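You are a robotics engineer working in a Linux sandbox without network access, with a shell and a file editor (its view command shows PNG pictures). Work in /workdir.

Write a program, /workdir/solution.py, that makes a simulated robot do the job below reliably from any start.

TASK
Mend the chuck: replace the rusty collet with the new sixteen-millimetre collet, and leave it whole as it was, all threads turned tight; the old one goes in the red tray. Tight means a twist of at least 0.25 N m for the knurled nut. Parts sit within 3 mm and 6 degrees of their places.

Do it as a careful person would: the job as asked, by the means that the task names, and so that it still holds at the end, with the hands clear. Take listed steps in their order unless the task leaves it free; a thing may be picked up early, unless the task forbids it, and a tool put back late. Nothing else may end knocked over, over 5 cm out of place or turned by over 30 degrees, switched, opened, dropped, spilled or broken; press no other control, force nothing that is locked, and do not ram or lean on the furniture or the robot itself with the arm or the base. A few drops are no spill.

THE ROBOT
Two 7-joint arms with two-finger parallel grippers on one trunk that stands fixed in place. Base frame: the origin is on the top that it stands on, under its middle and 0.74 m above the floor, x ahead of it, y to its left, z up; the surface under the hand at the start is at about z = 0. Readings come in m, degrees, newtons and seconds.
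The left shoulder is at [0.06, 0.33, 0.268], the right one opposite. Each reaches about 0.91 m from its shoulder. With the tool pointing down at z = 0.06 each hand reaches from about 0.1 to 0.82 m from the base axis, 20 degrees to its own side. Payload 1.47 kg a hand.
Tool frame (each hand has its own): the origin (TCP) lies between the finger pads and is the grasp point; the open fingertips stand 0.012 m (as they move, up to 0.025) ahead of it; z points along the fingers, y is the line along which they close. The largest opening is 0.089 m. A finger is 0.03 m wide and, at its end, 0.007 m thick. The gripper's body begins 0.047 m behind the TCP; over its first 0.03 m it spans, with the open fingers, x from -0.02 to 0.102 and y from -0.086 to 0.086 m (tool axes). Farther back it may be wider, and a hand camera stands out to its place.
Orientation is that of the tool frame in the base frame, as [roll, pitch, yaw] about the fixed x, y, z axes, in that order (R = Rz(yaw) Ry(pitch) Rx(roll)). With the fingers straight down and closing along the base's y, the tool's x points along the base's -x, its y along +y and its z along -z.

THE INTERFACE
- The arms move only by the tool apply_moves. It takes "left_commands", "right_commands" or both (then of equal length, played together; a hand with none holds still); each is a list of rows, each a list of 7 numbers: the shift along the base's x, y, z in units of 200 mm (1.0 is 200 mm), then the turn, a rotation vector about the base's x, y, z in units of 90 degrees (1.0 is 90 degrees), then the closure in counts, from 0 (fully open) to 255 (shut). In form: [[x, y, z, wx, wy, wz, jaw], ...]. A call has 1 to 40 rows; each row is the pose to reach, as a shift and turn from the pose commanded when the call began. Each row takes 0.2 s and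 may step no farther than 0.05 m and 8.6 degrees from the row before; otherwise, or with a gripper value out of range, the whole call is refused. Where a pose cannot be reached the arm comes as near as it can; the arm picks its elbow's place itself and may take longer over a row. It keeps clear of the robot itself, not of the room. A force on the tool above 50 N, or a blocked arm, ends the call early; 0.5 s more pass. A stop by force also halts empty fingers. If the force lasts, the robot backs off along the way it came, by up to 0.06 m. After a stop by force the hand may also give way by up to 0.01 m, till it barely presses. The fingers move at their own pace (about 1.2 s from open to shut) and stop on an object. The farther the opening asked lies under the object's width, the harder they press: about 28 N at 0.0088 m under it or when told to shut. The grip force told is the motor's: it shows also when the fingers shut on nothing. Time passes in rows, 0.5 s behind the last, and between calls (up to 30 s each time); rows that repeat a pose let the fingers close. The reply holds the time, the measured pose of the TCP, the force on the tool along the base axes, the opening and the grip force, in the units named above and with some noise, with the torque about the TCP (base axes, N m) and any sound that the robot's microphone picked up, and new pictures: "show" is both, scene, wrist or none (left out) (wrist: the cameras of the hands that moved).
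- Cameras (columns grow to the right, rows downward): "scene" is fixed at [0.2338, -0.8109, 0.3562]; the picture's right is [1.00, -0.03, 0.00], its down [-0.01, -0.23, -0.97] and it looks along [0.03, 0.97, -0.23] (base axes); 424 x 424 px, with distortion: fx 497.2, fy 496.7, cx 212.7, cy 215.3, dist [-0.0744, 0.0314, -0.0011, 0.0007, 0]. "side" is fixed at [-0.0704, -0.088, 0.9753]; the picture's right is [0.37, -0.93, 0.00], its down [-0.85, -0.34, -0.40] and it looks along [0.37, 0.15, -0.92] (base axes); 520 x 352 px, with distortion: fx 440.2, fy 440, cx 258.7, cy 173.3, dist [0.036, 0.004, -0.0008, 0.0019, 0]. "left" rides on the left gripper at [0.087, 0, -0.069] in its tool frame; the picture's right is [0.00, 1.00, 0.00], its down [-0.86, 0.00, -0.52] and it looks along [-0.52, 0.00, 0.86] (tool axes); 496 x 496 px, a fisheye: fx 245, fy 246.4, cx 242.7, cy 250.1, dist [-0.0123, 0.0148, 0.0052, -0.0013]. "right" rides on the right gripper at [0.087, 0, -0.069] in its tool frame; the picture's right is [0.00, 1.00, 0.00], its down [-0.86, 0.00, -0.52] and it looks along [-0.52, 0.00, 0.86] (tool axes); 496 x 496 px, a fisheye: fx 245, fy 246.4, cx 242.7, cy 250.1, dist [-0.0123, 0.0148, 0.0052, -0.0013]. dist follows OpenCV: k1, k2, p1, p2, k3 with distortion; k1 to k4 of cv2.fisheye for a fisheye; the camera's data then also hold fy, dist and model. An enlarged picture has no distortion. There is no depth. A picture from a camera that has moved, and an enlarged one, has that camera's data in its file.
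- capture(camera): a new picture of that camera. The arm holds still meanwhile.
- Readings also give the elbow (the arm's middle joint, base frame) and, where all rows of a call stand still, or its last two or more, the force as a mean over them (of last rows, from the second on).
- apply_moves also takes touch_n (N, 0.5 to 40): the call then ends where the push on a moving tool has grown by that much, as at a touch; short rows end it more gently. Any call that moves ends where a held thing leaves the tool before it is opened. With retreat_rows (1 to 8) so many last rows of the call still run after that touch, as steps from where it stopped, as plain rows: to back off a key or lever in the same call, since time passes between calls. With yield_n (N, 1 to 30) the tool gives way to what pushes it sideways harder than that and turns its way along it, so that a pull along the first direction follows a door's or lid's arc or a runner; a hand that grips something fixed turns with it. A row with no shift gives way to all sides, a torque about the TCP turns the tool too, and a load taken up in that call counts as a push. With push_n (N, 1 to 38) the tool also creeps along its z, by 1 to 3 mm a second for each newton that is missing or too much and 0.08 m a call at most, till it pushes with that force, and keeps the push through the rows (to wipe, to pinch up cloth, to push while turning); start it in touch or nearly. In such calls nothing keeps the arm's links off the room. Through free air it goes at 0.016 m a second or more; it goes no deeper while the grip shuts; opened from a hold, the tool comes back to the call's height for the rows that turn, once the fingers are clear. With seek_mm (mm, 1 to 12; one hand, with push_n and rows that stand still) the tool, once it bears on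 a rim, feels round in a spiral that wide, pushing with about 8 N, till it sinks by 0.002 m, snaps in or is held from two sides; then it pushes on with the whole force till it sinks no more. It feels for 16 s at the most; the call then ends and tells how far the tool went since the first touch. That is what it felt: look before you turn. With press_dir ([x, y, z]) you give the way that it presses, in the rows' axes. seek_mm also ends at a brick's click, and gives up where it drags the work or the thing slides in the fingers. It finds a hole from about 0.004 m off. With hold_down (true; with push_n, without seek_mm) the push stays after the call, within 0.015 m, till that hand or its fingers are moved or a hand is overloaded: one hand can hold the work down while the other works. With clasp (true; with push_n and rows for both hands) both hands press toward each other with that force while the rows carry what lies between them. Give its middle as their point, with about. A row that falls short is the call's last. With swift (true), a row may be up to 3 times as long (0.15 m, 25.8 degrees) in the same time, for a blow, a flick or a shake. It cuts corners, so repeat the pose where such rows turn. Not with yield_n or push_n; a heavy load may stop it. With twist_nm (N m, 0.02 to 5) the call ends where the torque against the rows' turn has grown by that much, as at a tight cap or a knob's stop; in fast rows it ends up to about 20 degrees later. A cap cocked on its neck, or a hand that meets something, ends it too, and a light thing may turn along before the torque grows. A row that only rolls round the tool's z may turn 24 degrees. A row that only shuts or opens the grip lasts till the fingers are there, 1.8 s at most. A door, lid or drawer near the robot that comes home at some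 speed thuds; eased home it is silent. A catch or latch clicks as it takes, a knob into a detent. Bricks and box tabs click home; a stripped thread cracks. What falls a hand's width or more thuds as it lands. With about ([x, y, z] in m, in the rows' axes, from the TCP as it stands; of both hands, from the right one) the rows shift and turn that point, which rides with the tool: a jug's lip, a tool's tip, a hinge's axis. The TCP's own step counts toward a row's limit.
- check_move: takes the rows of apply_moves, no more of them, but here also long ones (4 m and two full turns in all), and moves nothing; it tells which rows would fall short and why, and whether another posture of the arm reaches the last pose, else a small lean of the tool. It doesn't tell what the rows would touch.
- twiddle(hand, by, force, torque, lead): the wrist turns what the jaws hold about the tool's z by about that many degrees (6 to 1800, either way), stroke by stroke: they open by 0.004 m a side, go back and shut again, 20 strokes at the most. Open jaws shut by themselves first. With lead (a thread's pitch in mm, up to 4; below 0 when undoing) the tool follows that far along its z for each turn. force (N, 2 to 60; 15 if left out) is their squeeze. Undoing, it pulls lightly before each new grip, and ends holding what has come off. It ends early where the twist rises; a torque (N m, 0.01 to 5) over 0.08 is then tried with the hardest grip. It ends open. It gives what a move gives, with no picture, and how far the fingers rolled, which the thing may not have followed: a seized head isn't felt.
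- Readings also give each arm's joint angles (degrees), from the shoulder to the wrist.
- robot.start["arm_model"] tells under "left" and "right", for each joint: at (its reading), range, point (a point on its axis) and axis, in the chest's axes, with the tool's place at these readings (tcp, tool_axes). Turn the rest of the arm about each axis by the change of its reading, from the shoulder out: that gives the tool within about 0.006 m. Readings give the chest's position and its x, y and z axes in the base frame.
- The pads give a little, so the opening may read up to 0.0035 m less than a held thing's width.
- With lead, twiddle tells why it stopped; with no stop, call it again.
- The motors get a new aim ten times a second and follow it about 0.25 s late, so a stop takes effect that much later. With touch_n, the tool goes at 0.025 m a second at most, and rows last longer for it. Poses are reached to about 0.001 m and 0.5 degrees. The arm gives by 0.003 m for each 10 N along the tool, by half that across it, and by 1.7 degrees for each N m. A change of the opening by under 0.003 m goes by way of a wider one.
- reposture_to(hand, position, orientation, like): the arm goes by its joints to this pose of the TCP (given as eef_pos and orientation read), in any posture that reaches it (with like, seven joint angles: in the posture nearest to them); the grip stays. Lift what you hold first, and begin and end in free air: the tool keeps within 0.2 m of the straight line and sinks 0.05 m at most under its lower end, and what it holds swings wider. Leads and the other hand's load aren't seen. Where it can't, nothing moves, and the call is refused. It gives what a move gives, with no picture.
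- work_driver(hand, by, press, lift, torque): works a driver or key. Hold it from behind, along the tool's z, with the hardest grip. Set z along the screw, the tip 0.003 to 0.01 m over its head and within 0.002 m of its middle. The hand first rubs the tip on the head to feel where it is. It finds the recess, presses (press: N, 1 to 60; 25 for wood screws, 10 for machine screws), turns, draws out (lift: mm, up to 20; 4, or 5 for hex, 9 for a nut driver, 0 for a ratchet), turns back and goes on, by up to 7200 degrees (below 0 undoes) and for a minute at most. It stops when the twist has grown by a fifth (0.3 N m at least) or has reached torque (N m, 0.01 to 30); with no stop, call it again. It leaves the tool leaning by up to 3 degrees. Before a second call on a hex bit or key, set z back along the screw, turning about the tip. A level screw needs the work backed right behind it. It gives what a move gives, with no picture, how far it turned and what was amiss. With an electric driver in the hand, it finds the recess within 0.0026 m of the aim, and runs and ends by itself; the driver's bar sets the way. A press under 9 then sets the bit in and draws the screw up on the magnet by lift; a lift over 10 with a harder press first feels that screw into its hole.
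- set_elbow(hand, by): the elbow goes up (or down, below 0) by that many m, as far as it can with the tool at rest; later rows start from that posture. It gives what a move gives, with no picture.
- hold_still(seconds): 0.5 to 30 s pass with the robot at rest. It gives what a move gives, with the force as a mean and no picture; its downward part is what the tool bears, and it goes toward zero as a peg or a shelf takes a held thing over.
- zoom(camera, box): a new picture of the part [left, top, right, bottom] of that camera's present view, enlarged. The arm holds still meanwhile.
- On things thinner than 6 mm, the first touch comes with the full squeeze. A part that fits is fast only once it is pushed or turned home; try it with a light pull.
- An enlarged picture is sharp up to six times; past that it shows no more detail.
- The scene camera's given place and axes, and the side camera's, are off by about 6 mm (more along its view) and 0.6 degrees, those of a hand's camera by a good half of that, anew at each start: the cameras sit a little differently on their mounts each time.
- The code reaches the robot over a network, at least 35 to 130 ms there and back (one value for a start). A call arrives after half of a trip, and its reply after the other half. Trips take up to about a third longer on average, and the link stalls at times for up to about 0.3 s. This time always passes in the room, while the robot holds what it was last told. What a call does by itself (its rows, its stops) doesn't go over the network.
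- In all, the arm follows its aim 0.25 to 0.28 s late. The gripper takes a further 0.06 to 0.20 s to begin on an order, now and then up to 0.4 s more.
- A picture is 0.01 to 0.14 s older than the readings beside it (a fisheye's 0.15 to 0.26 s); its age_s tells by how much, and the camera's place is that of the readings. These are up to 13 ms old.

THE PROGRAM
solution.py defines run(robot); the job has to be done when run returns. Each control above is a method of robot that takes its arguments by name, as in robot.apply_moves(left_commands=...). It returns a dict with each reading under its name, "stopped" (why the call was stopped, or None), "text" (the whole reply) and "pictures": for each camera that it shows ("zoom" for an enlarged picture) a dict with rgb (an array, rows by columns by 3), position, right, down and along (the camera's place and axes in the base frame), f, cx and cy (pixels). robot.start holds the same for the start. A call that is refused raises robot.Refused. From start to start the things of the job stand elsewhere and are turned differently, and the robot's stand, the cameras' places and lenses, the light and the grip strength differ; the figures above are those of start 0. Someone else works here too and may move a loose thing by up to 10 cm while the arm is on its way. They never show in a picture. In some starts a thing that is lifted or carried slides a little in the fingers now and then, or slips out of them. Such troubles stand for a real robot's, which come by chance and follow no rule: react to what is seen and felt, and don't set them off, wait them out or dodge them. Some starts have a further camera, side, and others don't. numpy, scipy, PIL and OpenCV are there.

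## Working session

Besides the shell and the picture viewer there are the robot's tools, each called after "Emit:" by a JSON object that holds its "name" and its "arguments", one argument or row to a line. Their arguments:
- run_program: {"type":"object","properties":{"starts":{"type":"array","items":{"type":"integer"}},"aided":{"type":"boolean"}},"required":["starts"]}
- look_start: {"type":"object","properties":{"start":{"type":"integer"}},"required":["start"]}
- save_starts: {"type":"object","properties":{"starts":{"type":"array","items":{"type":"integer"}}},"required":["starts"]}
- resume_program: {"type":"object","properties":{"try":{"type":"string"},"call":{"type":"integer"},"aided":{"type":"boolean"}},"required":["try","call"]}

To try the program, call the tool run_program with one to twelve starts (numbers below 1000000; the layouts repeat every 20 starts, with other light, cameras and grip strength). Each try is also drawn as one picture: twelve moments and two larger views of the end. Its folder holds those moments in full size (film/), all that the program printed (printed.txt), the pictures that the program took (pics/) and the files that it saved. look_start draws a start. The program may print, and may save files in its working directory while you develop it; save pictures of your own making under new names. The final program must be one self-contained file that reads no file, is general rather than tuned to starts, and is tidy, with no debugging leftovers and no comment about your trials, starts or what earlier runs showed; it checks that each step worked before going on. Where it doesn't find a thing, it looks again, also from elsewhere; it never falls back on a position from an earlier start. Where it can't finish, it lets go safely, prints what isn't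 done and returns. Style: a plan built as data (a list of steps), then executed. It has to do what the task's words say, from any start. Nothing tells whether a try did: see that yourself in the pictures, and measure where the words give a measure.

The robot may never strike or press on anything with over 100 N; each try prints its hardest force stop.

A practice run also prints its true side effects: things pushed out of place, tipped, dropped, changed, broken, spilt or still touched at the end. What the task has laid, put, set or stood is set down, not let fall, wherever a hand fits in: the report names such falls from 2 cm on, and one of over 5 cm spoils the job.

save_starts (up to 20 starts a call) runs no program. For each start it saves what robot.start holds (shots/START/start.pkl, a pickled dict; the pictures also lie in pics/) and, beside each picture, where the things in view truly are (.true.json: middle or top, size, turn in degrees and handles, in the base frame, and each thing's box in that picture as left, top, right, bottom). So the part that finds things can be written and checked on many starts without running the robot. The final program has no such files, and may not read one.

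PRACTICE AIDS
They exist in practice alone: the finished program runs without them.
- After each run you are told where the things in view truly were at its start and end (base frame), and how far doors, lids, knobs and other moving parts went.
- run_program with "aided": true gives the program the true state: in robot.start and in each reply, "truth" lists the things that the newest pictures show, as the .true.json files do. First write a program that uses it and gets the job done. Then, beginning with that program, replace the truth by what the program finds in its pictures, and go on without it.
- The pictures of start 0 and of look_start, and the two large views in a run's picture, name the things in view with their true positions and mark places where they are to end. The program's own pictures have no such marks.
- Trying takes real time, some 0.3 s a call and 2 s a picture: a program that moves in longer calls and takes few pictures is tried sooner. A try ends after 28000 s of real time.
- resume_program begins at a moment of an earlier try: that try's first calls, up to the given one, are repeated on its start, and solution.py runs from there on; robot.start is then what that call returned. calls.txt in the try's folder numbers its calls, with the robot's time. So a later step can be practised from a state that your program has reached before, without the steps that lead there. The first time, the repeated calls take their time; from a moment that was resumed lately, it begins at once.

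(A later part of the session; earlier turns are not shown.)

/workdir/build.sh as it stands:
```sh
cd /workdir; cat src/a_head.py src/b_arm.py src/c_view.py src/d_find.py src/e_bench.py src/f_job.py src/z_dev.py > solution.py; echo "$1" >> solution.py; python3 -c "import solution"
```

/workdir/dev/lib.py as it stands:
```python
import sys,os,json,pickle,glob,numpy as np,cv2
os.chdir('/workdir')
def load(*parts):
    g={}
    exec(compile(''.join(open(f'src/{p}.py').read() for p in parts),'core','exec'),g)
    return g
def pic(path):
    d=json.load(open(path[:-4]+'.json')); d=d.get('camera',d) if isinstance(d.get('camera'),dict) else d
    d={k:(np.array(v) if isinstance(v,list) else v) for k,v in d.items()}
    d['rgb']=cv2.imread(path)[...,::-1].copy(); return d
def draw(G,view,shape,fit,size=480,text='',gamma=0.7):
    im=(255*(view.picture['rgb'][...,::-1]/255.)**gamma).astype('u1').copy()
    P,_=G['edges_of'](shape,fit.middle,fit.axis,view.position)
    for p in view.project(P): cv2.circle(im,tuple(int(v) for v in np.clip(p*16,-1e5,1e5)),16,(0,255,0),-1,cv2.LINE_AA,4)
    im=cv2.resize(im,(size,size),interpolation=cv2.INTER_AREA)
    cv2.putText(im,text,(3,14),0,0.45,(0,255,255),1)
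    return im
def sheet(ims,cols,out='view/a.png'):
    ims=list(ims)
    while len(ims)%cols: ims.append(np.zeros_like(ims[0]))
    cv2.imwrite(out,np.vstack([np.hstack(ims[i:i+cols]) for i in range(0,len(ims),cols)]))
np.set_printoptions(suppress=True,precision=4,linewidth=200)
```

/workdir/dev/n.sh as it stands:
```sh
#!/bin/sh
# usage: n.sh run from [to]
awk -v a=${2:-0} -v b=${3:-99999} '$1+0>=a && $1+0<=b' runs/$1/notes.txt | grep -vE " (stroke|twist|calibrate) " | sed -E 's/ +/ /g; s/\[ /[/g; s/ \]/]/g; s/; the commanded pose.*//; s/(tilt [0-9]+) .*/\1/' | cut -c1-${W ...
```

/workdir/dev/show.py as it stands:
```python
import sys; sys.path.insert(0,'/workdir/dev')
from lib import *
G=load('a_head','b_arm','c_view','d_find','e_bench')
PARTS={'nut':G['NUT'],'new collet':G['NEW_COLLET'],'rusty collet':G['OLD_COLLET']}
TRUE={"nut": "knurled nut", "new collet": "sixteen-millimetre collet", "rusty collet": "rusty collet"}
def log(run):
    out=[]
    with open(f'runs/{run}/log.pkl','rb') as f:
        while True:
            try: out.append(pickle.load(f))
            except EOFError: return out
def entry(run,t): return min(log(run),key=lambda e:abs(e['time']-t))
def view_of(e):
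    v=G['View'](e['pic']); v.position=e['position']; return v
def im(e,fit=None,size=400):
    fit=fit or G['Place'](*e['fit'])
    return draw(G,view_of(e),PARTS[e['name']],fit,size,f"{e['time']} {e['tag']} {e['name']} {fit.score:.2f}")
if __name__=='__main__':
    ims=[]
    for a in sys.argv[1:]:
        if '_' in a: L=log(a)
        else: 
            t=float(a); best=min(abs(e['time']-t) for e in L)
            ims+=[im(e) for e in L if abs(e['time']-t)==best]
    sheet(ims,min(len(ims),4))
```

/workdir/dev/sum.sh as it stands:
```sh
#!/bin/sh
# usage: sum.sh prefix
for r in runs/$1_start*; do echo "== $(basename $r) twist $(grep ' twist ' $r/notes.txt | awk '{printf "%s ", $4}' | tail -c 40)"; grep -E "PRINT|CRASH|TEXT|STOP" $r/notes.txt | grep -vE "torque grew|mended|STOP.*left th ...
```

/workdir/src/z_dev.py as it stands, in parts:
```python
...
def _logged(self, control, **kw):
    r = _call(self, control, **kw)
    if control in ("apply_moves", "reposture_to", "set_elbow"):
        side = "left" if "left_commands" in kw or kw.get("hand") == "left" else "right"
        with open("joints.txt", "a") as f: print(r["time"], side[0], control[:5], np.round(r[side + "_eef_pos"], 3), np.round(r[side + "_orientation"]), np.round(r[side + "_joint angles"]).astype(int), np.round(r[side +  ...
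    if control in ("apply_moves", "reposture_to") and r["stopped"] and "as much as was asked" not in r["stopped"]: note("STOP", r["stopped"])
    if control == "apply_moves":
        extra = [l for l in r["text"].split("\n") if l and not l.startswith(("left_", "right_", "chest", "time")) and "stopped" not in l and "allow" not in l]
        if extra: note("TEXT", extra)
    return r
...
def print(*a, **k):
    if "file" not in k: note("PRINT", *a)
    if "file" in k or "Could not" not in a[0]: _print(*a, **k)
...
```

```bash
cd /workdir; sh dev/sum.sh 035
```

```text
== 035_start40 twist 0.37 0.4 0.57 
== 035_start41 twist 0.25 0.24 0.41 0.45 0.41 
== 035_start42 twist 0.3 0.41 0.57 0.67 
== 035_start43 twist 0.16 0.25 0.38 0.46 0.33 
131.7 r unscrew the nut and set it aside: the nut has left the fingers.
== 035_start44 twist 0.27 0.34 0.51 0.61 
== 035_start45 twist 0.24 0.29 0.37 0.52 0.57 
== 035_start46 twist 0.23 0.29 0.48 0.5 0.72 
183.2 r seat the new collet in the chuck: the new collet is no longer where it was.
== 035_start47 twist 0.07 0.29 0.33 0.34 0.5 
== 035_start48 twist 0.23 0.27 0.31 0.39 0.43 0.61 
== 035_start49 twist 0.22 0.28 0.32 0.43 0.48 0.53 
```

```bash
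cd /workdir && sh build.sh "PATIENCE=900; INJECT=0.5; SEED=5; LIMIT=1"
```

```text
(no output)
```

Emit:
{"name": "run_program", "arguments": {
  "starts": [50,51,52,53,54,55],
  "aided": true
}}

```text
start 50: the program ran to its end; ended at 442 s after 240 calls; force stops 0; side effects: none; picture: runs/036_start50/film.png
truly, at the start (base frame, m): sixteen-millimetre collet middle [0.39, -0.062, 0.021], turned -61.0 degrees; knurled nut middle [0.305, -0.01, 0.083], turned -90.0 degrees; rusty collet middle [0.305, -0.01, 0.072], turned -90.0 degrees; red tray top [0.226, 0.406, 0.004], turned -125.0 degrees; four-millimetre collet middle [0.332, -0.136, 0.029], turned -104.0 degrees; collet leaflet middle [0.547, 0.087, 0.133], turned -89.0 degrees; ten-millimetre collet middle [0.319, -0.189, 0.029], turned -87.0 degrees; collet block middle [0.315, -0.188, 0.01], turned -104.0 degrees; scrap tray middle [0.226, 0.406, 0.016], turned -125.0 degrees
truly, at the end (base frame, m): sixteen-millimetre collet middle [0.305, -0.01, 0.072], turned 35.0 degrees; knurled nut middle [0.305, -0.01, 0.082], turned 21.0 degrees; rusty collet middle [0.229, 0.408, 0.025], turned -11.0 degrees; red tray top [0.226, 0.406, 0.004], turned -125.0 degrees; four-millimetre collet middle [0.332, -0.136, 0.029], turned -104.0 degrees; ten-millimetre collet middle [0.319, -0.189, 0.029], turned -87.0 degrees; collet block middle [0.315, -0.188, 0.01], turned -104.0 degrees; collet leaflet middle [0.552, 0.087, 0.133], turned -90.0 degrees
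The chuck is mended.

start 51: the program ran to its end; ended at 945 s after 696 calls; force stops 0; side effects: none; picture: runs/036_start51/film.png
truly, at the start (base frame, m): sixteen-millimetre collet middle [0.173, -0.483, 0.021], turned -90.0 degrees; knurled nut middle [0.205, -0.16, 0.083], turned -90.0 degrees; rusty collet middle [0.205, -0.16, 0.072], turned -90.0 degrees; red tray top [0.175, 0.23, 0.004], turned -93.0 degrees; collet leaflet middle [0.471, -0.189, 0.133], turned -85.0 degrees; four-millimetre collet middle [0.301, -0.29, 0.029], turned -106.0 degrees
truly, at the end (base frame, m): sixteen-millimetre collet middle [0.243, -0.41, 0.041], turned -68.0 degrees; knurled nut middle [0.161, 0.068, 0.014], turned 20.0 degrees; rusty collet middle [0.136, 0.241, 0.019], turned 173.0 degrees; red tray top [0.168, 0.23, 0.004], turned -96.0 degrees; collet leaflet middle [0.471, -0.189, 0.133], turned -85.0 degrees; four-millimetre collet middle [0.301, -0.29, 0.029], turned -106.0 degrees; ten-millimetre collet middle [0.286, -0.342, 0.029], turned -89.0 degrees; collet block middle [0.282, -0.341, 0.01], turned -106.0 degrees
Not done: seat the new collet in the chuck; put the nut on its thread; turn the nut tight; take the hands clear.

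start 52: the program ran to its end; ended at 389 s after 219 calls; force stops 0; side effects: none; picture: runs/036_start52/film.png
truly, at the start (base frame, m): sixteen-millimetre collet middle [0.319, -0.191, 0.021], turned -171.0 degrees; knurled nut middle [0.305, -0.11, 0.083], turned -90.0 degrees; rusty collet middle [0.305, -0.11, 0.072], turned -90.0 degrees; red tray top [0.166, 0.142, 0.004], turned -63.0 degrees; collet leaflet middle [0.526, 0.012, 0.133], turned -91.0 degrees; four-millimetre collet middle [0.387, -0.266, 0.029], turned -95.0 degrees; ten-millimetre collet middle [0.383, -0.32, 0.029], turned -78.0 degrees; collet block middle [0.379, -0.32, 0.01], turned -95.0 degrees; scrap tray middle [0.166, 0.142, 0.016], turned -63.0 degrees
truly, at the end (base frame, m): sixteen-millimetre collet middle [0.305, -0.11, 0.072], turned -64.0 degrees; knurled nut middle [0.305, -0.11, 0.082], turned 27.0 degrees; rusty collet middle [0.164, 0.146, 0.018], turned -146.0 degrees; red tray top [0.166, 0.143, 0.004], turned -64.0 degrees; four-millimetre collet middle [0.387, -0.266, 0.029], turned -95.0 degrees; ten-millimetre collet middle [0.383, -0.32, 0.029], turned -78.0 degrees; collet block middle [0.379, -0.32, 0.01], turned -95.0 degrees; collet leaflet middle [0.526, 0.012, 0.133], turned -91.0 degrees
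The chuck is mended.

start 53: the program ran to its end; ended at 356 s after 205 calls; force stops 0; side effects: none; picture: runs/036_start53/film.png
truly, at the start (base frame, m): sixteen-millimetre collet middle [0.172, -0.171, 0.021], turned 168.0 degrees; knurled nut middle [0.305, -0.16, 0.083], turned -90.0 degrees; rusty collet middle [0.305, -0.16, 0.072], turned -90.0 degrees; red tray top [0.195, 0.098, 0.004], turned -113.0 degrees; collet leaflet middle [0.565, -0.079, 0.133], turned -110.0 degrees; ten-millimetre collet middle [0.322, -0.376, 0.029], turned -57.0 degrees; scrap tray middle [0.195, 0.098, 0.016], turned -113.0 degrees; collet block middle [0.318, -0.377, 0.01], turned -74.0 degrees; four-millimetre collet middle [0.307, -0.324, 0.029], turned -74.0 degrees
truly, at the end (base frame, m): sixteen-millimetre collet middle [0.305, -0.161, 0.072], turned 147.0 degrees; knurled nut middle [0.305, -0.16, 0.082], turned 5.0 degrees; rusty collet middle [0.194, 0.102, 0.025], turned -52.0 degrees; red tray top [0.195, 0.098, 0.004], turned -113.0 degrees; four-millimetre collet middle [0.307, -0.324, 0.029], turned -74.0 degrees; ten-millimetre collet middle [0.322, -0.376, 0.029], turned -57.0 degrees; collet leaflet middle [0.565, -0.079, 0.133], turned -110.0 degrees; collet block middle [0.318, -0.377, 0.01], turned -74.0 degrees
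The chuck is mended.

start 54: the program ran to its end; ended at 600 s after 345 calls; force stops 0; side effects: none; picture: runs/036_start54/film.png
truly, at the start (base frame, m): sixteen-millimetre collet middle [0.235, -0.031, 0.021], turned 66.0 degrees; knurled nut middle [0.279, 0.131, 0.083], turned -135.0 degrees; rusty collet middle [0.279, 0.131, 0.072], turned -135.0 degrees; red tray top [0.499, 0.505, 0.004], turned -129.0 degrees; collet leaflet middle [0.559, 0.127, 0.133], turned -126.0 degrees; scrap tray middle [0.499, 0.505, 0.016], turned -129.0 degrees
truly, at the end (base frame, m): sixteen-millimetre collet middle [0.28, 0.131, 0.072], turned -76.0 degrees; knurled nut middle [0.279, 0.131, 0.082], turned 105.0 degrees; rusty collet middle [0.504, 0.488, 0.025], turned -78.0 degrees; red tray top [0.499, 0.505, 0.004], turned -129.0 degrees; collet leaflet middle [0.559, 0.127, 0.133], turned -126.0 degrees
The chuck is mended.

start 55: the program ran to its end; ended at 371 s after 178 calls; force stops 0; side effects: none; picture: runs/036_start55/film.png
truly, at the start (base frame, m): sixteen-millimetre collet middle [0.289, -0.083, 0.021], turned -13.0 degrees; knurled nut middle [0.305, 0.04, 0.083], turned -90.0 degrees; rusty collet middle [0.305, 0.04, 0.072], turned -90.0 degrees; red tray top [0.388, 0.39, 0.004], turned -84.0 degrees; collet leaflet middle [0.588, 0.063, 0.133], turned -79.0 degrees; ten-millimetre collet middle [0.194, -0.142, 0.029], turned -47.0 degrees; four-millimetre collet middle [0.17, -0.093, 0.029], turned -64.0 degrees; collet block middle [0.19, -0.144, 0.01], turned -64.0 degrees; scrap tray middle [0.388, 0.39, 0.016], turned -84.0 degrees
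truly, at the end (base frame, m): sixteen-millimetre collet middle [0.221, -0.094, 0.014], turned 154.0 degrees; knurled nut middle [0.205, 0.146, 0.014], turned 78.0 degrees; rusty collet middle [0.39, 0.393, 0.025], turned -30.0 degrees; red tray top [0.388, 0.39, 0.004], turned -84.0 degrees; ten-millimetre collet middle [0.194, -0.142, 0.029], turned -47.0 degrees; collet block middle [0.19, -0.144, 0.01], turned -64.0 degrees; four-millimetre collet middle [0.17, -0.093, 0.029], turned -64.0 degrees; collet leaflet middle [0.588, 0.063, 0.133], turned -79.0 degrees
Not done: seat the new collet in the chuck; put the nut on its thread; turn the nut tight; take the hands clear.
```

```bash
cd /workdir; sh dev/sum.sh 036
```

```text
== 036_start50 twist 0.11 0.22 0.27 0.11 0.07 0.38 0.5 0.55 
193.0 l seat the new collet in the chuck: the new collet is no longer where it was.
229.2 l seat the new collet in the chuck: the left arm was stopped: the held thing left the tool.
== 036_start51 twist 
144.2 l unscrew the nut and set it aside: the left arm was stopped: the held thing left the tool.
187.9 l STOP stopped in row 2 (left hand): the arm was blocked (forearm on something outside)
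187.9 l TEXT ['the left forearm leant on something, up to 80 N', 'hardest press of base, trunk or arm so far: 76 N', 'stops so far
189.3 l TEXT ['hardest press of base, trunk or arm so far: 76 N', 'stops so far: 1']
189.3 l put the rusty collet in the red tray: the left arm was stopped: the held thing left the tool.
190.5 l TEXT ['hardest press of base, trunk or arm so far: 76 N', 'stops so far: 1']
192.6 l STOP stopped in row 4 (left hand): the arm was blocked (forearm on something outside)
192.6 l TEXT ['the left forearm leant on something, up to 48 N', 'hardest press of base, trunk or arm so far: 76 N', 'stops so far
192.6 l let go: the arm was blocked (forearm on something outside)
195.7 l TEXT ['hardest press of base, trunk or arm so far: 76 N', 'stops so far: 2']
201.8 l TEXT ['hardest press of base, trunk or arm so far: 76 N', 'stops so far: 2']
206.9 r TEXT ['hardest press of base, trunk or arm so far: 76 N', 'stops so far: 2']
214.0 r TEXT ['hardest press of base, trunk or arm so far: 76 N', 'stops so far: 2']
215.7 r TEXT ['hardest press of base, trunk or arm so far: 76 N', 'stops so far: 2']
218.6 r TEXT ['hardest press of base, trunk or arm so far: 76 N', 'stops so far: 2']
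219.6 r TEXT ['hardest press of base, trunk or arm so far: 76 N', 'stops so far: 2']
220.6 r TEXT ['hardest press of base, trunk or arm so far: 76 N', 'stops so far: 2']
221.9 r TEXT ['hardest press of base, trunk or arm so far: 76 N', 'stops so far: 2']
223.4 r TEXT ['hardest press of base, trunk or arm so far: 76 N', 'stops so far: 2']
224.6 r TEXT ['hardest press of base, trunk or arm so far: 76 N', 'stops so far: 2']
228.7 r TEXT ['hardest press of base, trunk or arm so far: 76 N', 'stops so far: 2']
228.7 r seat the new collet in the chuck: the held thing left the tool
229.9 r TEXT ['hardest press of base, trunk or arm so far: 76 N', 'stops so far: 2']
231.2 r TEXT ['hardest press of base, trunk or arm so far: 76 N', 'stops so far: 2']
234.0 r TEXT ['hardest press of base, trunk or arm so far: 76 N', 'stops so far: 2']
243.4 r TEXT ['hardest press of base, trunk or arm so far: 76 N', 'stops so far: 2']
243.4 r seat the new collet in the chuck: the new collet is no longer where it was.
245.0 r TEXT ['hardest press of base, trunk or arm so far: 76 N', 'stops so far: 2']
246.4 r TEXT ['hardest press of base, trunk or arm so far: 76 N', 'stops so far: 2']
249.8 r TEXT ['hardest press of base, trunk or arm so far: 76 N', 'stops so far: 2']
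256.9 r TEXT ['hardest press of base, trunk or arm so far: 76 N', 'stops so far: 2']
256.9 r seat the new collet in the chuck: the new collet is no longer where it was.
258.4 r TEXT ['hardest press of base, trunk or arm so far: 76 N', 'stops so far: 2']
259.7 r TEXT ['hardest press of base, trunk or arm so far: 76 N', 'stops so far: 2']
263.1 r TEXT ['hardest press of base, trunk or arm so far: 76 N', 'stops so far: 2']
277.7 r TEXT ['hardest press of base, trunk or arm so far: 76 N', 'stops so far: 2']
279.0 l TEXT ['hardest press of base, trunk or arm so far: 76 N', 'stops so far: 2']
294.1 r TEXT ['hardest press of base, trunk or arm so far: 76 N', 'stops so far: 2']
299.8 r TEXT ['hardest press of base, trunk or arm so far: 76 N', 'stops so far: 2']
299.8 r seat the new collet in the chuck: the new collet is no longer where it was.
301.4 r TEXT ['hardest press of base, trunk or arm so far: 76 N', 'stops so far: 2']
302.8 r TEXT ['hardest press of base, trunk or arm so far: 76 N', 'stops so far: 2']
306.4 r TEXT ['hardest press of base, trunk or arm so far: 76 N', 'stops so far: 2']
322.0 r TEXT ['hardest press of base, trunk or arm so far: 76 N', 'stops so far: 2']
323.3 l TEXT ['hardest press of base, trunk or arm so far: 76 N', 'stops so far: 2']
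339.4 r TEXT ['hardest press of base, trunk or arm so far: 76 N', 'stops so far: 2']
347.6 r TEXT ['hardest press of base, trunk or arm so far: 76 N', 'stops so far: 2']
349.9 l TEXT ['hardest press of base, trunk or arm so far: 76 N', 'stops so far: 2']
358.5 l TEXT ['hardest press of base, trunk or arm so far: 76 N', 'stops so far: 2']
361.2 r TEXT ['hardest press of base, trunk or arm so far: 76 N', 'stops so far: 2']
372.3 r TEXT ['hardest press of base, trunk or arm so far: 76 N', 'stops so far: 2']
373.8 l TEXT ['hardest press of base, trunk or arm so far: 76 N', 'stops so far: 2']
382.7 l TEXT ['hardest press of base, trunk or arm so far: 76 N', 'stops so far: 2']
385.8 r TEXT ['hardest press of base, trunk or arm so far: 76 N', 'stops so far: 2']
385.8 r seat the new collet in the chuck: the new collet is no longer where it was.
387.2 r TEXT ['hardest press of base, trunk or arm so far: 76 N', 'stops so far: 2']
388.6 r TEXT ['hardest press of base, trunk or arm so far: 76 N', 'stops so far: 2']
393.0 r TEXT ['hardest press of base, trunk or arm so far: 76 N', 'stops so far: 2']
407.6 r TEXT ['hardest press of base, trunk or arm so far: 76 N', 'stops so far: 2']
409.0 l TEXT ['hardest press of base, trunk or arm so far: 76 N', 'stops so far: 2']
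424.6 r TEXT ['hardest press of base, trunk or arm so far: 76 N', 'stops so far: 2']
431.4 r TEXT ['hardest press of base, trunk or arm so far: 76 N', 'stops so far: 2']
433.7 l TEXT ['hardest press of base, trunk or arm so far: 76 N', 'stops so far: 2']
442.5 l TEXT ['hardest press of base, trunk or arm so far: 76 N', 'stops so far: 2']
445.3 r TEXT ['hardest press of base, trunk or arm so far: 76 N', 'stops so far: 2']
456.1 r TEXT ['hardest press of base, trunk or arm so far: 76 N', 'stops so far: 2']
457.7 l TEXT ['hardest press of base, trunk or arm so far: 76 N', 'stops so far: 2']
467.1 l TEXT ['hardest press of base, trunk or arm so far: 76 N', 'stops so far: 2']
471.9 r TEXT ['hardest press of base, trunk or arm so far: 76 N', 'stops so far: 2']
471.9 r seat the new collet in the chuck: the new collet is no longer where it was.
473.5 r TEXT ['hardest press of base, trunk or arm so far: 76 N', 'stops so far: 2']
474.8 r TEXT ['hardest press of base, trunk or arm so far: 76 N', 'stops so far: 2']
480.3 r TEXT ['hardest press of base, trunk or arm so far: 76 N', 'stops so far: 2']
493.8 r TEXT ['hardest press of base, trunk or arm so far: 76 N', 'stops so far: 2']
495.1 l TEXT ['hardest press of base, trunk or arm so far: 76 N', 'stops so far: 2']
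513.1 r TEXT ['hardest press of base, trunk or arm so far: 76 N', 'stops so far: 2']
521.2 r TEXT ['hardest press of base, trunk or arm so far: 76 N', 'stops so far: 2']
523.6 l TEXT ['hardest press of base, trunk or arm so far: 76 N', 'stops so far: 2']
532.7 l TEXT ['hardest press of base, trunk or arm so far: 76 N', 'stops so far: 2']
535.5 r TEXT ['hardest press of base, trunk or arm so far: 76 N', 'stops so far: 2']
546.7 r TEXT ['hardest press of base, trunk or arm so far: 76 N', 'stops so far: 2']
548.3 l TEXT ['hardest press of base, trunk or arm so far: 76 N', 'stops so far: 2']
557.0 l TEXT ['hardest press of base, trunk or arm so far: 76 N', 'stops so far: 2']
560.2 r TEXT ['hardest press of base, trunk or arm so far: 76 N', 'stops so far: 2']
560.2 r seat the new collet in the chuck: the new collet is no longer where it was.
561.7 r TEXT ['hardest press of base, trunk or arm so far: 76 N', 'stops so far: 2']
563.1 r TEXT ['hardest press of base, trunk or arm so far: 76 N', 'stops so far: 2']
567.5 r TEXT ['hardest press of base, trunk or arm so far: 76 N', 'stops so far: 2']
583.0 r TEXT ['hardest press of base, trunk or arm so far: 76 N', 'stops so far: 2']
584.4 l TEXT ['hardest press of base, trunk or arm so far: 76 N', 'stops so far: 2']
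600.4 r TEXT ['hardest press of base, trunk or arm so far: 76 N', 'stops so far: 2']
607.9 r TEXT ['hardest press of base, trunk or arm so far: 76 N', 'stops so far: 2']
610.3 l TEXT ['hardest press of base, trunk or arm so far: 76 N', 'stops so far: 2']
619.0 l TEXT ['hardest press of base, trunk or arm so far: 76 N', 'stops so far: 2']
621.8 r TEXT ['hardest press of base, trunk or arm so far: 76 N', 'stops so far: 2']
633.0 r TEXT ['hardest press of base, trunk or arm so far: 76 N', 'stops so far: 2']
634.6 l TEXT ['hardest press of base, trunk or arm so far: 76 N', 'stops so far: 2']
648.1 l TEXT ['hardest press of base, trunk or arm so far: 76 N', 'stops so far: 2']
650.9 r TEXT ['hardest press of base, trunk or arm so far: 76 N', 'stops so far: 2']
650.9 r seat the new collet in the chuck: the new collet is no longer where it was.
652.3 r TEXT ['hardest press of base, trunk or arm so far: 76 N', 'stops so far: 2']
653.7 r TEXT ['hardest press of base, trunk or arm so far: 76 N', 'stops so far: 2']
656.6 r TEXT ['hardest press of base, trunk or arm so far: 76 N', 'stops so far: 2']
671.7 r TEXT ['hardest press of base, trunk or arm so far: 76 N', 'stops so far: 2']
673.1 l TEXT ['hardest press of base, trunk or arm so far: 76 N', 'stops so far: 2']
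686.1 r TEXT ['hardest press of base, trunk or arm so far: 76 N', 'stops so far: 2']
694.2 r TEXT ['hardest press of base, trunk or arm so far: 76 N', 'stops so far: 2']
696.6 l TEXT ['hardest press of base, trunk or arm so far: 76 N', 'stops so far: 2']
705.0 l TEXT ['hardest press of base, trunk or arm so far: 76 N', 'stops so far: 2']
707.8 r TEXT ['hardest press of base, trunk or arm so far: 76 N', 'stops so far: 2']
717.2 r TEXT ['hardest press of base, trunk or arm so far: 76 N', 'stops so far: 2']
718.8 l TEXT ['hardest press of base, trunk or arm so far: 76 N', 'stops so far: 2']
718.8 l seat the new collet in the chuck: the new collet is nowhere to be seen.
726.8 l TEXT ['hardest press of base, trunk or arm so far: 76 N', 'stops so far: 2']
728.5 r TEXT ['hardest press of base, trunk or arm so far: 76 N', 'stops so far: 2']
743.6 r TEXT ['hardest press of base, trunk or arm so far: 76 N', 'stops so far: 2']
745.0 l TEXT ['hardest press of base, trunk or arm so far: 76 N', 'stops so far: 2']
759.0 r TEXT ['hardest press of base, trunk or arm so far: 76 N', 'stops so far: 2']
766.6 r TEXT ['hardest press of base, trunk or arm so far: 76 N', 'stops so far: 2']
768.9 l TEXT ['hardest press of base, trunk or arm so far: 76 N', 'stops so far: 2']
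777.0 l TEXT ['hardest press of base, trunk or arm so far: 76 N', 'stops so far: 2']
779.8 r TEXT ['hardest press of base, trunk or arm so far: 76 N', 'stops so far: 2']
790.0 r TEXT ['hardest press of base, trunk or arm so far: 76 N', 'stops so far: 2']
791.5 l TEXT ['hardest press of base, trunk or arm so far: 76 N', 'stops so far: 2']
791.5 l seat the new collet in the chuck: the new collet is nowhere to be seen.
799.2 l TEXT ['hardest press of base, trunk or arm so far: 76 N', 'stops so far: 2']
801.0 r TEXT ['hardest press of base, trunk or arm so far: 76 N', 'stops so far: 2']
815.8 r TEXT ['hardest press of base, trunk or arm so far: 76 N', 'stops so far: 2']
817.2 l TEXT ['hardest press of base, trunk or arm so far: 76 N', 'stops so far: 2']
831.8 r TEXT ['hardest press of base, trunk or arm so far: 76 N', 'stops so far: 2']
839.2 r TEXT ['hardest press of base, trunk or arm so far: 76 N', 'stops so far: 2']
841.5 l TEXT ['hardest press of base, trunk or arm so far: 76 N', 'stops so far: 2']
850.5 l TEXT ['hardest press of base, trunk or arm so far: 76 N', 'stops so far: 2']
853.3 r TEXT ['hardest press of base, trunk or arm so far: 76 N', 'stops so far: 2']
863.0 r TEXT ['hardest press of base, trunk or arm so far: 76 N', 'stops so far: 2']
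864.6 l TEXT ['hardest press of base, trunk or arm so far: 76 N', 'stops so far: 2']
864.6 l seat the new collet in the chuck: the new collet is nowhere to be seen.
872.2 l TEXT ['hardest press of base, trunk or arm so far: 76 N', 'stops so far: 2']
874.0 r TEXT ['hardest press of base, trunk or arm so far: 76 N', 'stops so far: 2']
890.7 r TEXT ['hardest press of base, trunk or arm so far: 76 N', 'stops so far: 2']
892.1 l TEXT ['hardest press of base, trunk or arm so far: 76 N', 'stops so far: 2']
905.1 r TEXT ['hardest press of base, trunk or arm so far: 76 N', 'stops so far: 2']
912.9 r TEXT ['hardest press of base, trunk or arm so far: 76 N', 'stops so far: 2']
915.3 l TEXT ['hardest press of base, trunk or arm so far: 76 N', 'stops so far: 2']
924.5 l TEXT ['hardest press of base, trunk or arm so far: 76 N', 'stops so far: 2']
927.3 r TEXT ['hardest press of base, trunk or arm so far: 76 N', 'stops so far: 2']
937.4 r TEXT ['hardest press of base, trunk or arm so far: 76 N', 'stops so far: 2']
939.0 l TEXT ['hardest press of base, trunk or arm so far: 76 N', 'stops so far: 2']
939.0 l seat the new collet in the chuck: the new collet is nowhere to be seen.
939.0 l Not done: seat the new collet in the chuck; put the nut on its thread; turn the nut tight; take the hands clear.
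== 036_start52 twist 0.21 0.29 0.39 0.44 0.59 
166.7 r put the rusty collet in the red tray: the right arm was stopped: the held thing left the tool.
188.2 r put the rusty collet in the red tray: the fingers met something on the way in.
== 036_start53 twist 0.05 0.0 0.15 0.28 0.28 0.4 0.43 0.57 
233.5 r put the nut on its thread: the right arm was stopped: the held thing left the tool.
== 036_start54 twist 1 0.27 0.35 0.2 0.24 0.07 0.05 0.4 0.49 
129.2 l unscrew the nut and set it aside: the left arm was stopped: the held thing left the tool.
172.6 l put the rusty collet in the red tray: the left arm was stopped: the held thing left the tool.
211.9 l seat the new collet in the chuck: the left arm was stopped: the held thing left the tool.
259.7 r seat the new collet in the chuck: the held thing left the tool
291.0 l seat the new collet in the chuck: the fingers closed to 0.000 m, not on the new collet.
363.2 l seat the new collet in the chuck: the held thing left the tool
423.9 r TEXT ['right hand out of reach, approached as far as the arm can: row 15 (row 15: joint 6 at its end (1 is at the shoulder
450.0 l put the nut on its thread: the held thing left the tool
476.2 l put the nut on its thread: the held thing left the tool
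== 036_start55 twist 
123.8 r unscrew the nut and set it aside: the right arm was stopped: the held thing left the tool.
204.5 l seat the new collet in the chuck: the left arm was stopped: the held thing left the tool.
231.4 l seat the new collet in the chuck: the fingers met something on the way in.
258.8 l seat the new collet in the chuck: the new collet is no longer where it was.
286.5 l seat the new collet in the chuck: the fingers met something on the way in.
314.2 l seat the new collet in the chuck: the fingers met something on the way in.
318.5 l TEXT ['left hand out of reach, approached as far as the arm can: row 4 (row 4: the arm would meet the other arm; short by 
318.5 l seat the new collet in the chuck: the left arm fell short.
319.6 l TEXT ['left hand out of reach, approached as far as the arm can: row 2 (row 2: the arm would meet the other arm; short by 
319.6 l seat the new collet in the chuck: the left arm fell short.
320.6 l TEXT ['left hand out of reach, approached as far as the arm can: row 2 (row 2: the arm would meet the other arm; short by 
320.6 l seat the new collet in the chuck: the left arm fell short.
321.7 l TEXT ['left hand out of reach, approached as far as the arm can: row 2 (row 2: the arm would meet the other arm; short by 
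321.7 l seat the new collet in the chuck: the left arm fell short.
322.7 l TEXT ['left hand out of reach, approached as far as the arm can: row 2 (row 2: the arm would meet the other arm; short by 
322.7 l seat the new collet in the chuck: the left arm fell short.
345.2 r seat the new collet in the chuck: the fingers met something on the way in.
367.7 l seat the new collet in the chuck: the new collet is no longer where it was.
370.7 l Not done: seat the new collet in the chuck; put the nut on its thread; turn the nut tight; take the hands clear.
```

```bash
cd /workdir && sed -i 's/and "stopped" not in l and "allow" not in l/and "stopped" not in l and "allow" not in l and "so far" not in l/' src/z_dev.py; sed -i 's/|thud"/|thud|so far"/' dev/sum.sh; sh dev/n.sh 036_start51 160 245 | grep -v "so far" ; awk '$1>178 && $1<196' runs/036_start51/joints.txt
```

```text
162.3 l see rusty collet [0.2064 -0.1599 0.0712] ax [0.01 -0.01 1.] s 1.14 err [1.4 0.1 -0.8] tilt 0
162.3 l move left [0.2084 -0.1658 0.1074] h-73 l21 [0.1753 0.233 0.0245] ax [0. 0. 1.] s 1.00 True
166.8 l see rusty collet [0.2062 -0.1588 0.0708] ax [0.01 -0.01 1.] s 1.12 err [1.2 1.2 -1.2] tilt 0
175.7 l gap 0.0309 28.1 [-3.4 -1. 1.2]
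187.9 l STOP stopped in row 2 (left hand): the arm was blocked (forearm on something outside)
189.3 l INJECTED drop rusty collet [0.2096 0.1788 0.1196] h-45 l21
189.3 l PRINT Could not put the rusty collet in the red tray: the left arm was stopped: the held thing left the tool.
192.6 l STOP stopped in row 4 (left hand): the arm was blocked (forearm on something outside)
192.6 l PRINT Could not let go: the left arm was stopped: stopped in row 4 (left hand): the arm was blocked (forearm on something outside)
192.6 l step put the rusty collet in the red tray
195.7 l points [[0.23, 0.2], [0.12, 0.25], [0.11, 0.19], [0.17, -0.28], [0.23, 0.28], [0.2, -0.16]]
195.7 l see rusty collet [0.1867 0.1777 0.0143] ax [0.02 -0.99 0.12] s 0.35 err [50.7 -63.3 -4.7] tilt 82
195.7 l wrong kind
195.7 l see rusty collet [0.1344 0.2436 0.0143] ax [0.07 -0.99 0.12] s 0.73 err [-1.6 2.6 -4.7] tilt 82
201.8 l points [[0.23, 0.2], [0.67, -0.49], [0.12, 0.26], [0.11, 0.19], [0.56, -0.46], [0.2, -0.16]]
201.8 l see rusty collet [0.134 0.2436 0.0143] ax [0.09 -0.99 0.12] s 0.73 err [-2. 2.6 -4.7] tilt 82
201.8 l step seat the new collet in the chuck
206.9 r points [[0.23, 0.19], [0.14, 0.25], [0.13, -0.16], [0.21, 0.07], [0.11, 0.1], [0.11, 0.19]]
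206.9 r see new collet [0.1762 -0.4807 0.0205] ax [0. 0. 1.] s 0.96 err [3.2 2.3 -0.5] tilt 0
206.9 r move right [0.1784 -0.4836 0.0556] h-52 l14 [0.2053 -0.1602 0.0715] ax [0. 0. 1.] s 1.00 True
214.0 r see new collet [0.1731 -0.4833 0.0205] ax [0. 0. 1.] s 1.28 err [0.1 -0.3 -0.5] tilt 0
221.9 r gap 0.0318 28.0 [-0.3 0.6 0.8]
228.7 r STOP stopped in row 12 (right hand): the held thing left the tool
228.7 r PRINT Could not seat the new collet in the chuck: the right arm was stopped: stopped in row 12 (right hand): the held thing left the tool
231.2 r step seat the new collet in the chuck
234.0 r points [[0.23, 0.18], [0.25, -0.42], [0.18, -0.47], [0.14, 0.25], [0.21, 0.3], [0.16, -0.16]]
234.0 r see new collet [0.2858 -0.3441 0.0205] ax [0. 0. 1.] s 0.91 err [42.8 65.9 -20.5] tilt 0
234.0 r wrong kind
234.0 r see new collet [0.2373 -0.4206 0.0205] ax [0. 0. 1.] s 0.93 err [-5.7 -10.6 -20.5] tilt 0
234.0 r move right [0.2408 -0.4194 0.0556] h18 l14 [0.2053 -0.1602 0.0715] ax [0. 0. 1.] s 1.00 True
243.4 r see new collet [0.2334 -0.4077 0.0143] ax [-0.98 -0.16 0.12] s 0.45 err [-9.6 2.3 -26.7] tilt 0
243.4 r PRINT Could not seat the new collet in the chuck: the new collet is no longer where it was.
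178.2 l apply [ 0.208 -0.166  0.149] [180.  21. -73.] [64 31 12 86 -5 84  4] [0.13 0.15 0.49]
180.3 r apply [ 0.384 -0.274  0.419] [180.   0.  10.] [ 15 -26  -4 110  -2  96   2] [-0.01 -0.35  0.55]
184.6 l apply [0.21  0.179 0.12 ] [-180.   21.  -45.] [ 47 -24  -1 157   0  68   0] [0.01 0.38 0.56]
186.1 l apply [0.21  0.178 0.119] [-180.   -1.  -45.] [ 46 -51  -1 176  -1  54   1] [-0.08  0.47  0.49]
187.9 l apply [0.204 0.189 0.117] [-179.   -1.  -46.] [ 43 -55   3 177   2  57  -2] [-0.1   0.47  0.48]
189.3 l apply [0.204 0.189 0.117] [-179.   -1.  -46.] [ 43 -55   3 177   2  57  -2] [-0.1   0.47  0.48]
190.5 l apply [0.204 0.189 0.117] [-179.   -1.  -46.] [ 43 -55   3 177   2  57  -2] [-0.1   0.47  0.48]
192.6 l apply [0.201 0.191 0.152] [-179.   -0.  -46.] [ 40 -59   5 172   4  66  -4] [-0.12  0.47  0.46]
195.7 l apply [0.379 0.244 0.422] [180.  -0. -15.] [ 22 -26  -5 109  -2  96   2] [-0.01  0.36  0.56]
```

```bash
cd /workdir && sh dev/n.sh 036_start55 200 371 | grep -vE "so far|step|points|s 0\.[0-4]" | cut -c1-140 ; awk '$1>308 && $1<320' runs/036_start55/joints.txt; python3 dev/show.py 036_start55 208.9 221 278
```

```text
204.5 l INJECTED drop new collet [0.3044 0.0025 0.1358] h-38 l-0
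204.5 l PRINT Could not seat the new collet in the chuck: the left arm was stopped: the held thing left the tool.
215.4 l see new collet [0.2238 -0.0924 0.0143] ax [0.17 -0.98 0.12] s 0.82 err [2.8 1.6 0.3] tilt 82
215.4 l move left [0.2291 -0.1225 0.0315] h-80 l21 [0.3052 0.0415 0.0715] ax [0. 0. 1.] s 1.00 True
228.3 l see new collet [0.2221 -0.0916 0.0143] ax [0.16 -0.98 0.12] s 1.05 err [1.1 2.4 0.3] tilt 82
231.4 l PRINT Could not seat the new collet in the chuck: the fingers met something on the way in.
241.8 r see new collet [0.2294 -0.0916 0.0286] ax [0.13 -0.99 -0.03] s 0.99 err [8.4 2.4 14.6] tilt 82
241.8 r move left [0.2335 -0.1238 0.0418] h-83 l28 [0.3051 0.0404 0.0715] ax [0. 0. 1.] s 1.00 True
258.8 l PRINT Could not seat the new collet in the chuck: the new collet is no longer where it was.
268.2 r see new collet [0.2282 -0.0914 0.0255] ax [0.13 -0.99 -0.03] s 0.99 err [7.2 2.6 11.5] tilt 82
268.2 r move left [0.2323 -0.1236 0.0386] h-83 l28 [0.3051 0.0404 0.0715] ax [0. 0. 1.] s 1.00 True
283.2 l see new collet [0.2213 -0.092 0.0143] ax [0.19 -0.97 0.12] s 1.10 err [0.3 2. 0.3] tilt 82
286.5 l PRINT Could not seat the new collet in the chuck: the fingers met something on the way in.
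295.4 r see new collet [0.2197 -0.0914 0.008] ax [0.1 -0.99 -0.03] s 0.99 err [-1.3 2.6 -6.] tilt 82
295.4 r move left [0.2232 -0.1255 0.0297] h-84 l35 [0.3051 0.0404 0.0715] ax [0. 0. 1.] s 1.00 True
311.1 l see new collet [0.2214 -0.0921 0.0143] ax [0.17 -0.98 0.12] s 0.93 err [0.4 1.9 0.3] tilt 82
314.2 l PRINT Could not seat the new collet in the chuck: the fingers met something on the way in.
318.5 l TEXT ['left hand out of reach, approached as far as the arm can: row 4 (row 4: the arm would meet the other arm; short by 0.012 m an
318.5 l PRINT Could not seat the new collet in the chuck: the left arm fell short.
319.6 l TEXT ['left hand out of reach, approached as far as the arm can: row 2 (row 2: the arm would meet the other arm; short by 0.035 m an
319.6 l PRINT Could not seat the new collet in the chuck: the left arm fell short.
320.6 l TEXT ['left hand out of reach, approached as far as the arm can: row 2 (row 2: the arm would meet the other arm; short by 0.032 m an
320.6 l PRINT Could not seat the new collet in the chuck: the left arm fell short.
321.7 l TEXT ['left hand out of reach, approached as far as the arm can: row 2 (row 2: the arm would meet the other arm; short by 0.036 m an
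321.7 l PRINT Could not seat the new collet in the chuck: the left arm fell short.
322.7 l TEXT ['left hand out of reach, approached as far as the arm can: row 2 (row 2: the arm would meet the other arm; short by 0.04 m and
322.7 l PRINT Could not seat the new collet in the chuck: the left arm fell short.
328.9 r see new collet [0.2199 -0.0918 0.0088] ax [0.1 -0.99 -0.03] s 0.98 err [-1.1 2.2 -5.2] tilt 82
328.9 r move right [0.2199 -0.0918 0.0257] h6 l0 [0.36 -0.12 0.0143] ax [-0. -0.99 0.12] s 1.00 False
340.7 r see new collet [0.2209 -0.0936 0.0143] ax [0.16 -0.98 0.12] s 1.08 err [-0.1 0.4 0.3] tilt 82
345.2 r PRINT Could not seat the new collet in the chuck: the fingers met something on the way in.
351.8 r see new collet [0.2297 -0.0915 0.0285] ax [0.11 -0.99 -0.04] s 1.00 err [8.7 2.5 14.5] tilt 82
351.8 r move left [0.2334 -0.1237 0.0414] h-83 l28 [0.3051 0.0404 0.0715] ax [0. 0. 1.] s 1.00 True
367.7 l PRINT Could not seat the new collet in the chuck: the new collet is no longer where it was.
370.7 l PRINT Not done: seat the new collet in the chuck; put the nut on its thread; turn the nut tight; take the hands clear.
311.1 l apply [ 0.224 -0.139  0.075] [-180.   35.  -84.] [ 67  45  10  78 -11  93  -5] [0.15 0.1  0.44]
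313.1 l apply [ 0.23  -0.14   0.079] [180.  35. -80.] [ 66  45   9  76 -10  94  -3] [0.15 0.1  0.44]
314.2 l apply [ 0.23  -0.139  0.076] [180.  35. -80.] [ 66  46   9  77 -10  93  -3] [0.15 0.1  0.44]
315.6 l apply [ 0.23  -0.139  0.076] [180.  35. -80.] [ 66  46   9  77 -10  93  -3] [0.15 0.1  0.44]
317.1 l apply [ 0.231 -0.153  0.119] [-180.   35.  -80.] [ 67  46   9  69 -10 100  -3] [0.15 0.1  0.44]
318.5 l apply [ 0.293 -0.094  0.167] [180.  30. -69.] [57 31  7 84 -6 95 -4] [0.16 0.16 0.49]
319.6 l apply [ 0.294 -0.092  0.167] [-180.   30.  -69.] [57 31  7 85 -6 94 -4] [0.16 0.16 0.49]
```

View /workdir/view/a.png

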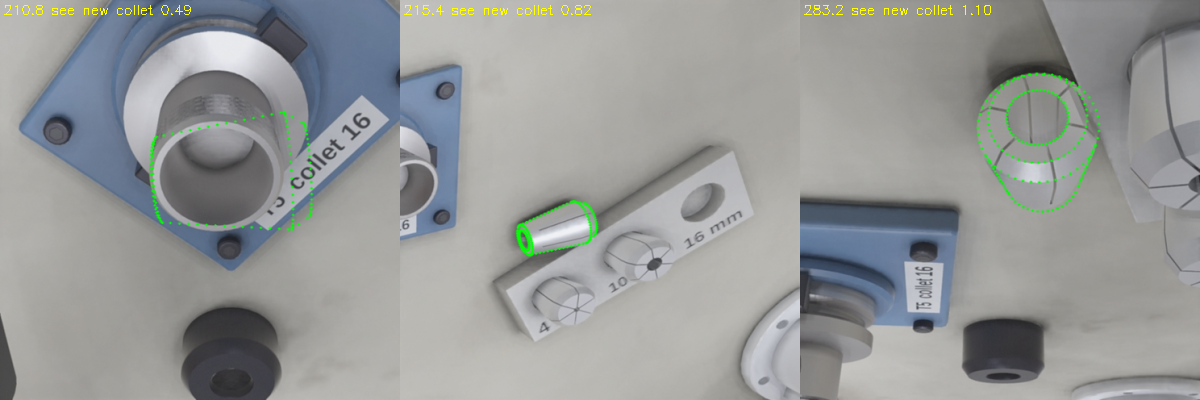

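```bash
cd /workdir && python3 - <<'E'
import glob,re,numpy as np
for f in sorted(glob.glob('runs/03*/joints.txt')):
    rows=[]
    for l in open(f):
        g=re.findall(r'\[([^\]]*)\]',l); v=[np.array(x.split(),float) for x in g]
        rows.append((l.split()[1],*v))
    L=[r for r in rows if r[0]=='l']; R=[r for r in rows if r[0]=='r']
    print(f.split('/')[1], 'L',max(r[4][1] for r in L),min(r[4][0] for r in L),int(min(r[3][1] for r in L)),'R',min(r[4][1] for r in R),min(r[4][0] for r in R),int(min(r[3][1] for r in R)),end=' | ')
E
```

```text
030_start11 L 0.45 -0.02 -39 R -0.45 -0.12 -44 | 030_start8 L 0.41 -0.07 -33 R -0.45 -0.1 -46 | 031_start1 L 0.35 -0.02 -26 R -0.53 -0.05 -53 | 031_start17 L 0.35 -0.03 -31 R -0.48 -0.12 -46 | 031_start19 L 0.51 -0.08 -45 R -0.45 -0.02 -36 | 031_start4 L 0.37 -0.04 -28 R -0.38 -0.08 -37 | 032_start13 L 0.35 -0.02 -26 R -0.43 -0.05 -32 | 032_start14 L 0.43 -0.08 -39 R -0.44 -0.01 -32 | 032_start17 L 0.35 -0.03 -31 R -0.48 -0.11 -43 | 032_start9 L 0.4 -0.07 -33 R -0.43 -0.05 -35 | 033_start0 L 0.35 -0.02 -26 R -0.5 -0.02 -42 | 033_start12 L 0.35 -0.02 -26 R -0.52 -0.04 -47 | 033_start15 L 0.45 -0.02 -38 R -0.41 -0.02 -27 | 033_start16 L 0.41 -0.07 -36 R -0.45 -0.08 -40 | 033_start18 L 0.35 -0.02 -26 R -0.49 -0.07 -40 | 033_start5 L 0.39 -0.03 -29 R -0.5 -0.02 -44 | 034_start19 L 0.51 -0.08 -45 R -0.45 -0.02 -36 | 035_start40 L 0.36 -0.02 -26 R -0.5 -0.02 -43 | 035_start41 L 0.36 -0.02 -26 R -0.49 -0.05 -43 | 035_start42 L 0.36 -0.02 -26 R -0.52 -0.02 -48 | 035_start43 L 0.35 -0.02 -26 R -0.52 -0.02 -50 | 035_start44 L 0.35 -0.02 -26 R -0.38 -0.09 -39 | 035_start45 L 0.36 -0.04 -30 R -0.48 -0.02 -37 | 035_start46 L 0.35 -0.02 -26 R -0.53 -0.04 -49 | 035_start47 L 0.37 -0.02 -27 R -0.49 -0.11 -43 | 035_start48 L 0.41 -0.07 -33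 R -0.45 -0.05 -40 | 035_start49 L 0.42 -0.06 -31 R -0.45 -0.06 -35 | 036_start50 L 0.51 -0.05 -44 R -0.4 -0.07 -34 | 036_start51 L 0.47 -0.12 -59 R -0.45 -0.12 -46 | 036_start52 L 0.35 -0.02 -26 R -0.49 -0.03 -45 | 036_start53 L 0.35 -0.02 -26 R -0.43 -0.06 -34 | 036_start54 L 0.48 -0.07 -37 R -0.44 -0.04 -56 | 036_start55 L 0.43 -0.02 -31 R -0.42 -0.01 -28 | 
```

```bash
cd /workdir && grep -hE "\[ ?-?0\.[0-9]+ +0\.(4[7-9]|5[0-9]?) +0\.[0-9 ]+\]$" runs/034_start19/joints.txt runs/036_start50/joints.txt runs/036_start54/joints.txt | head -14; ls runs/036_start51/film; python3 - <<'E'
import cv2,glob,numpy as np
ims=[cv2.imread(f) for f in ['/workdir/runs/036_start51/film/'+sorted(__import__('os').listdir('/workdir/runs/036_start51/film'))[2]]+['/workdir/shots/11/pics/000_left.png','/workdir/shots/11/pics/000_scene.png']]
cv2.imwrite('/workdir/view/a.png',np.hstack([cv2.resize(i,(int(i.shape[1]*480/i.shape[0]),480)) for i in ims]))
E
```

```text
2.0 l apply [0.383 0.259 0.38 ] [-180.    0. -180.] [  82  -45  -42  116  -29  100 -136] [0.07 0.51 0.5 ]
2.2 l apply [0.386 0.254 0.38 ] [ 180.    0. -180.] [  82  -44  -42  116  -28   99 -136] [0.07 0.51 0.51]
369.4 l apply [0.378 0.246 0.418] [-180.   -0.  -15.] [ 74 -37 -36 109 -21 101  24] [0.05 0.48 0.53]
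00_0s.png
01_38s.png
02_73s.png
03_108s.png
04_152s.png
05_219s.png
06_341s.png
07_473s.png
08_616s.png
09_720s.png
10_842s.png
11_945s.png
```

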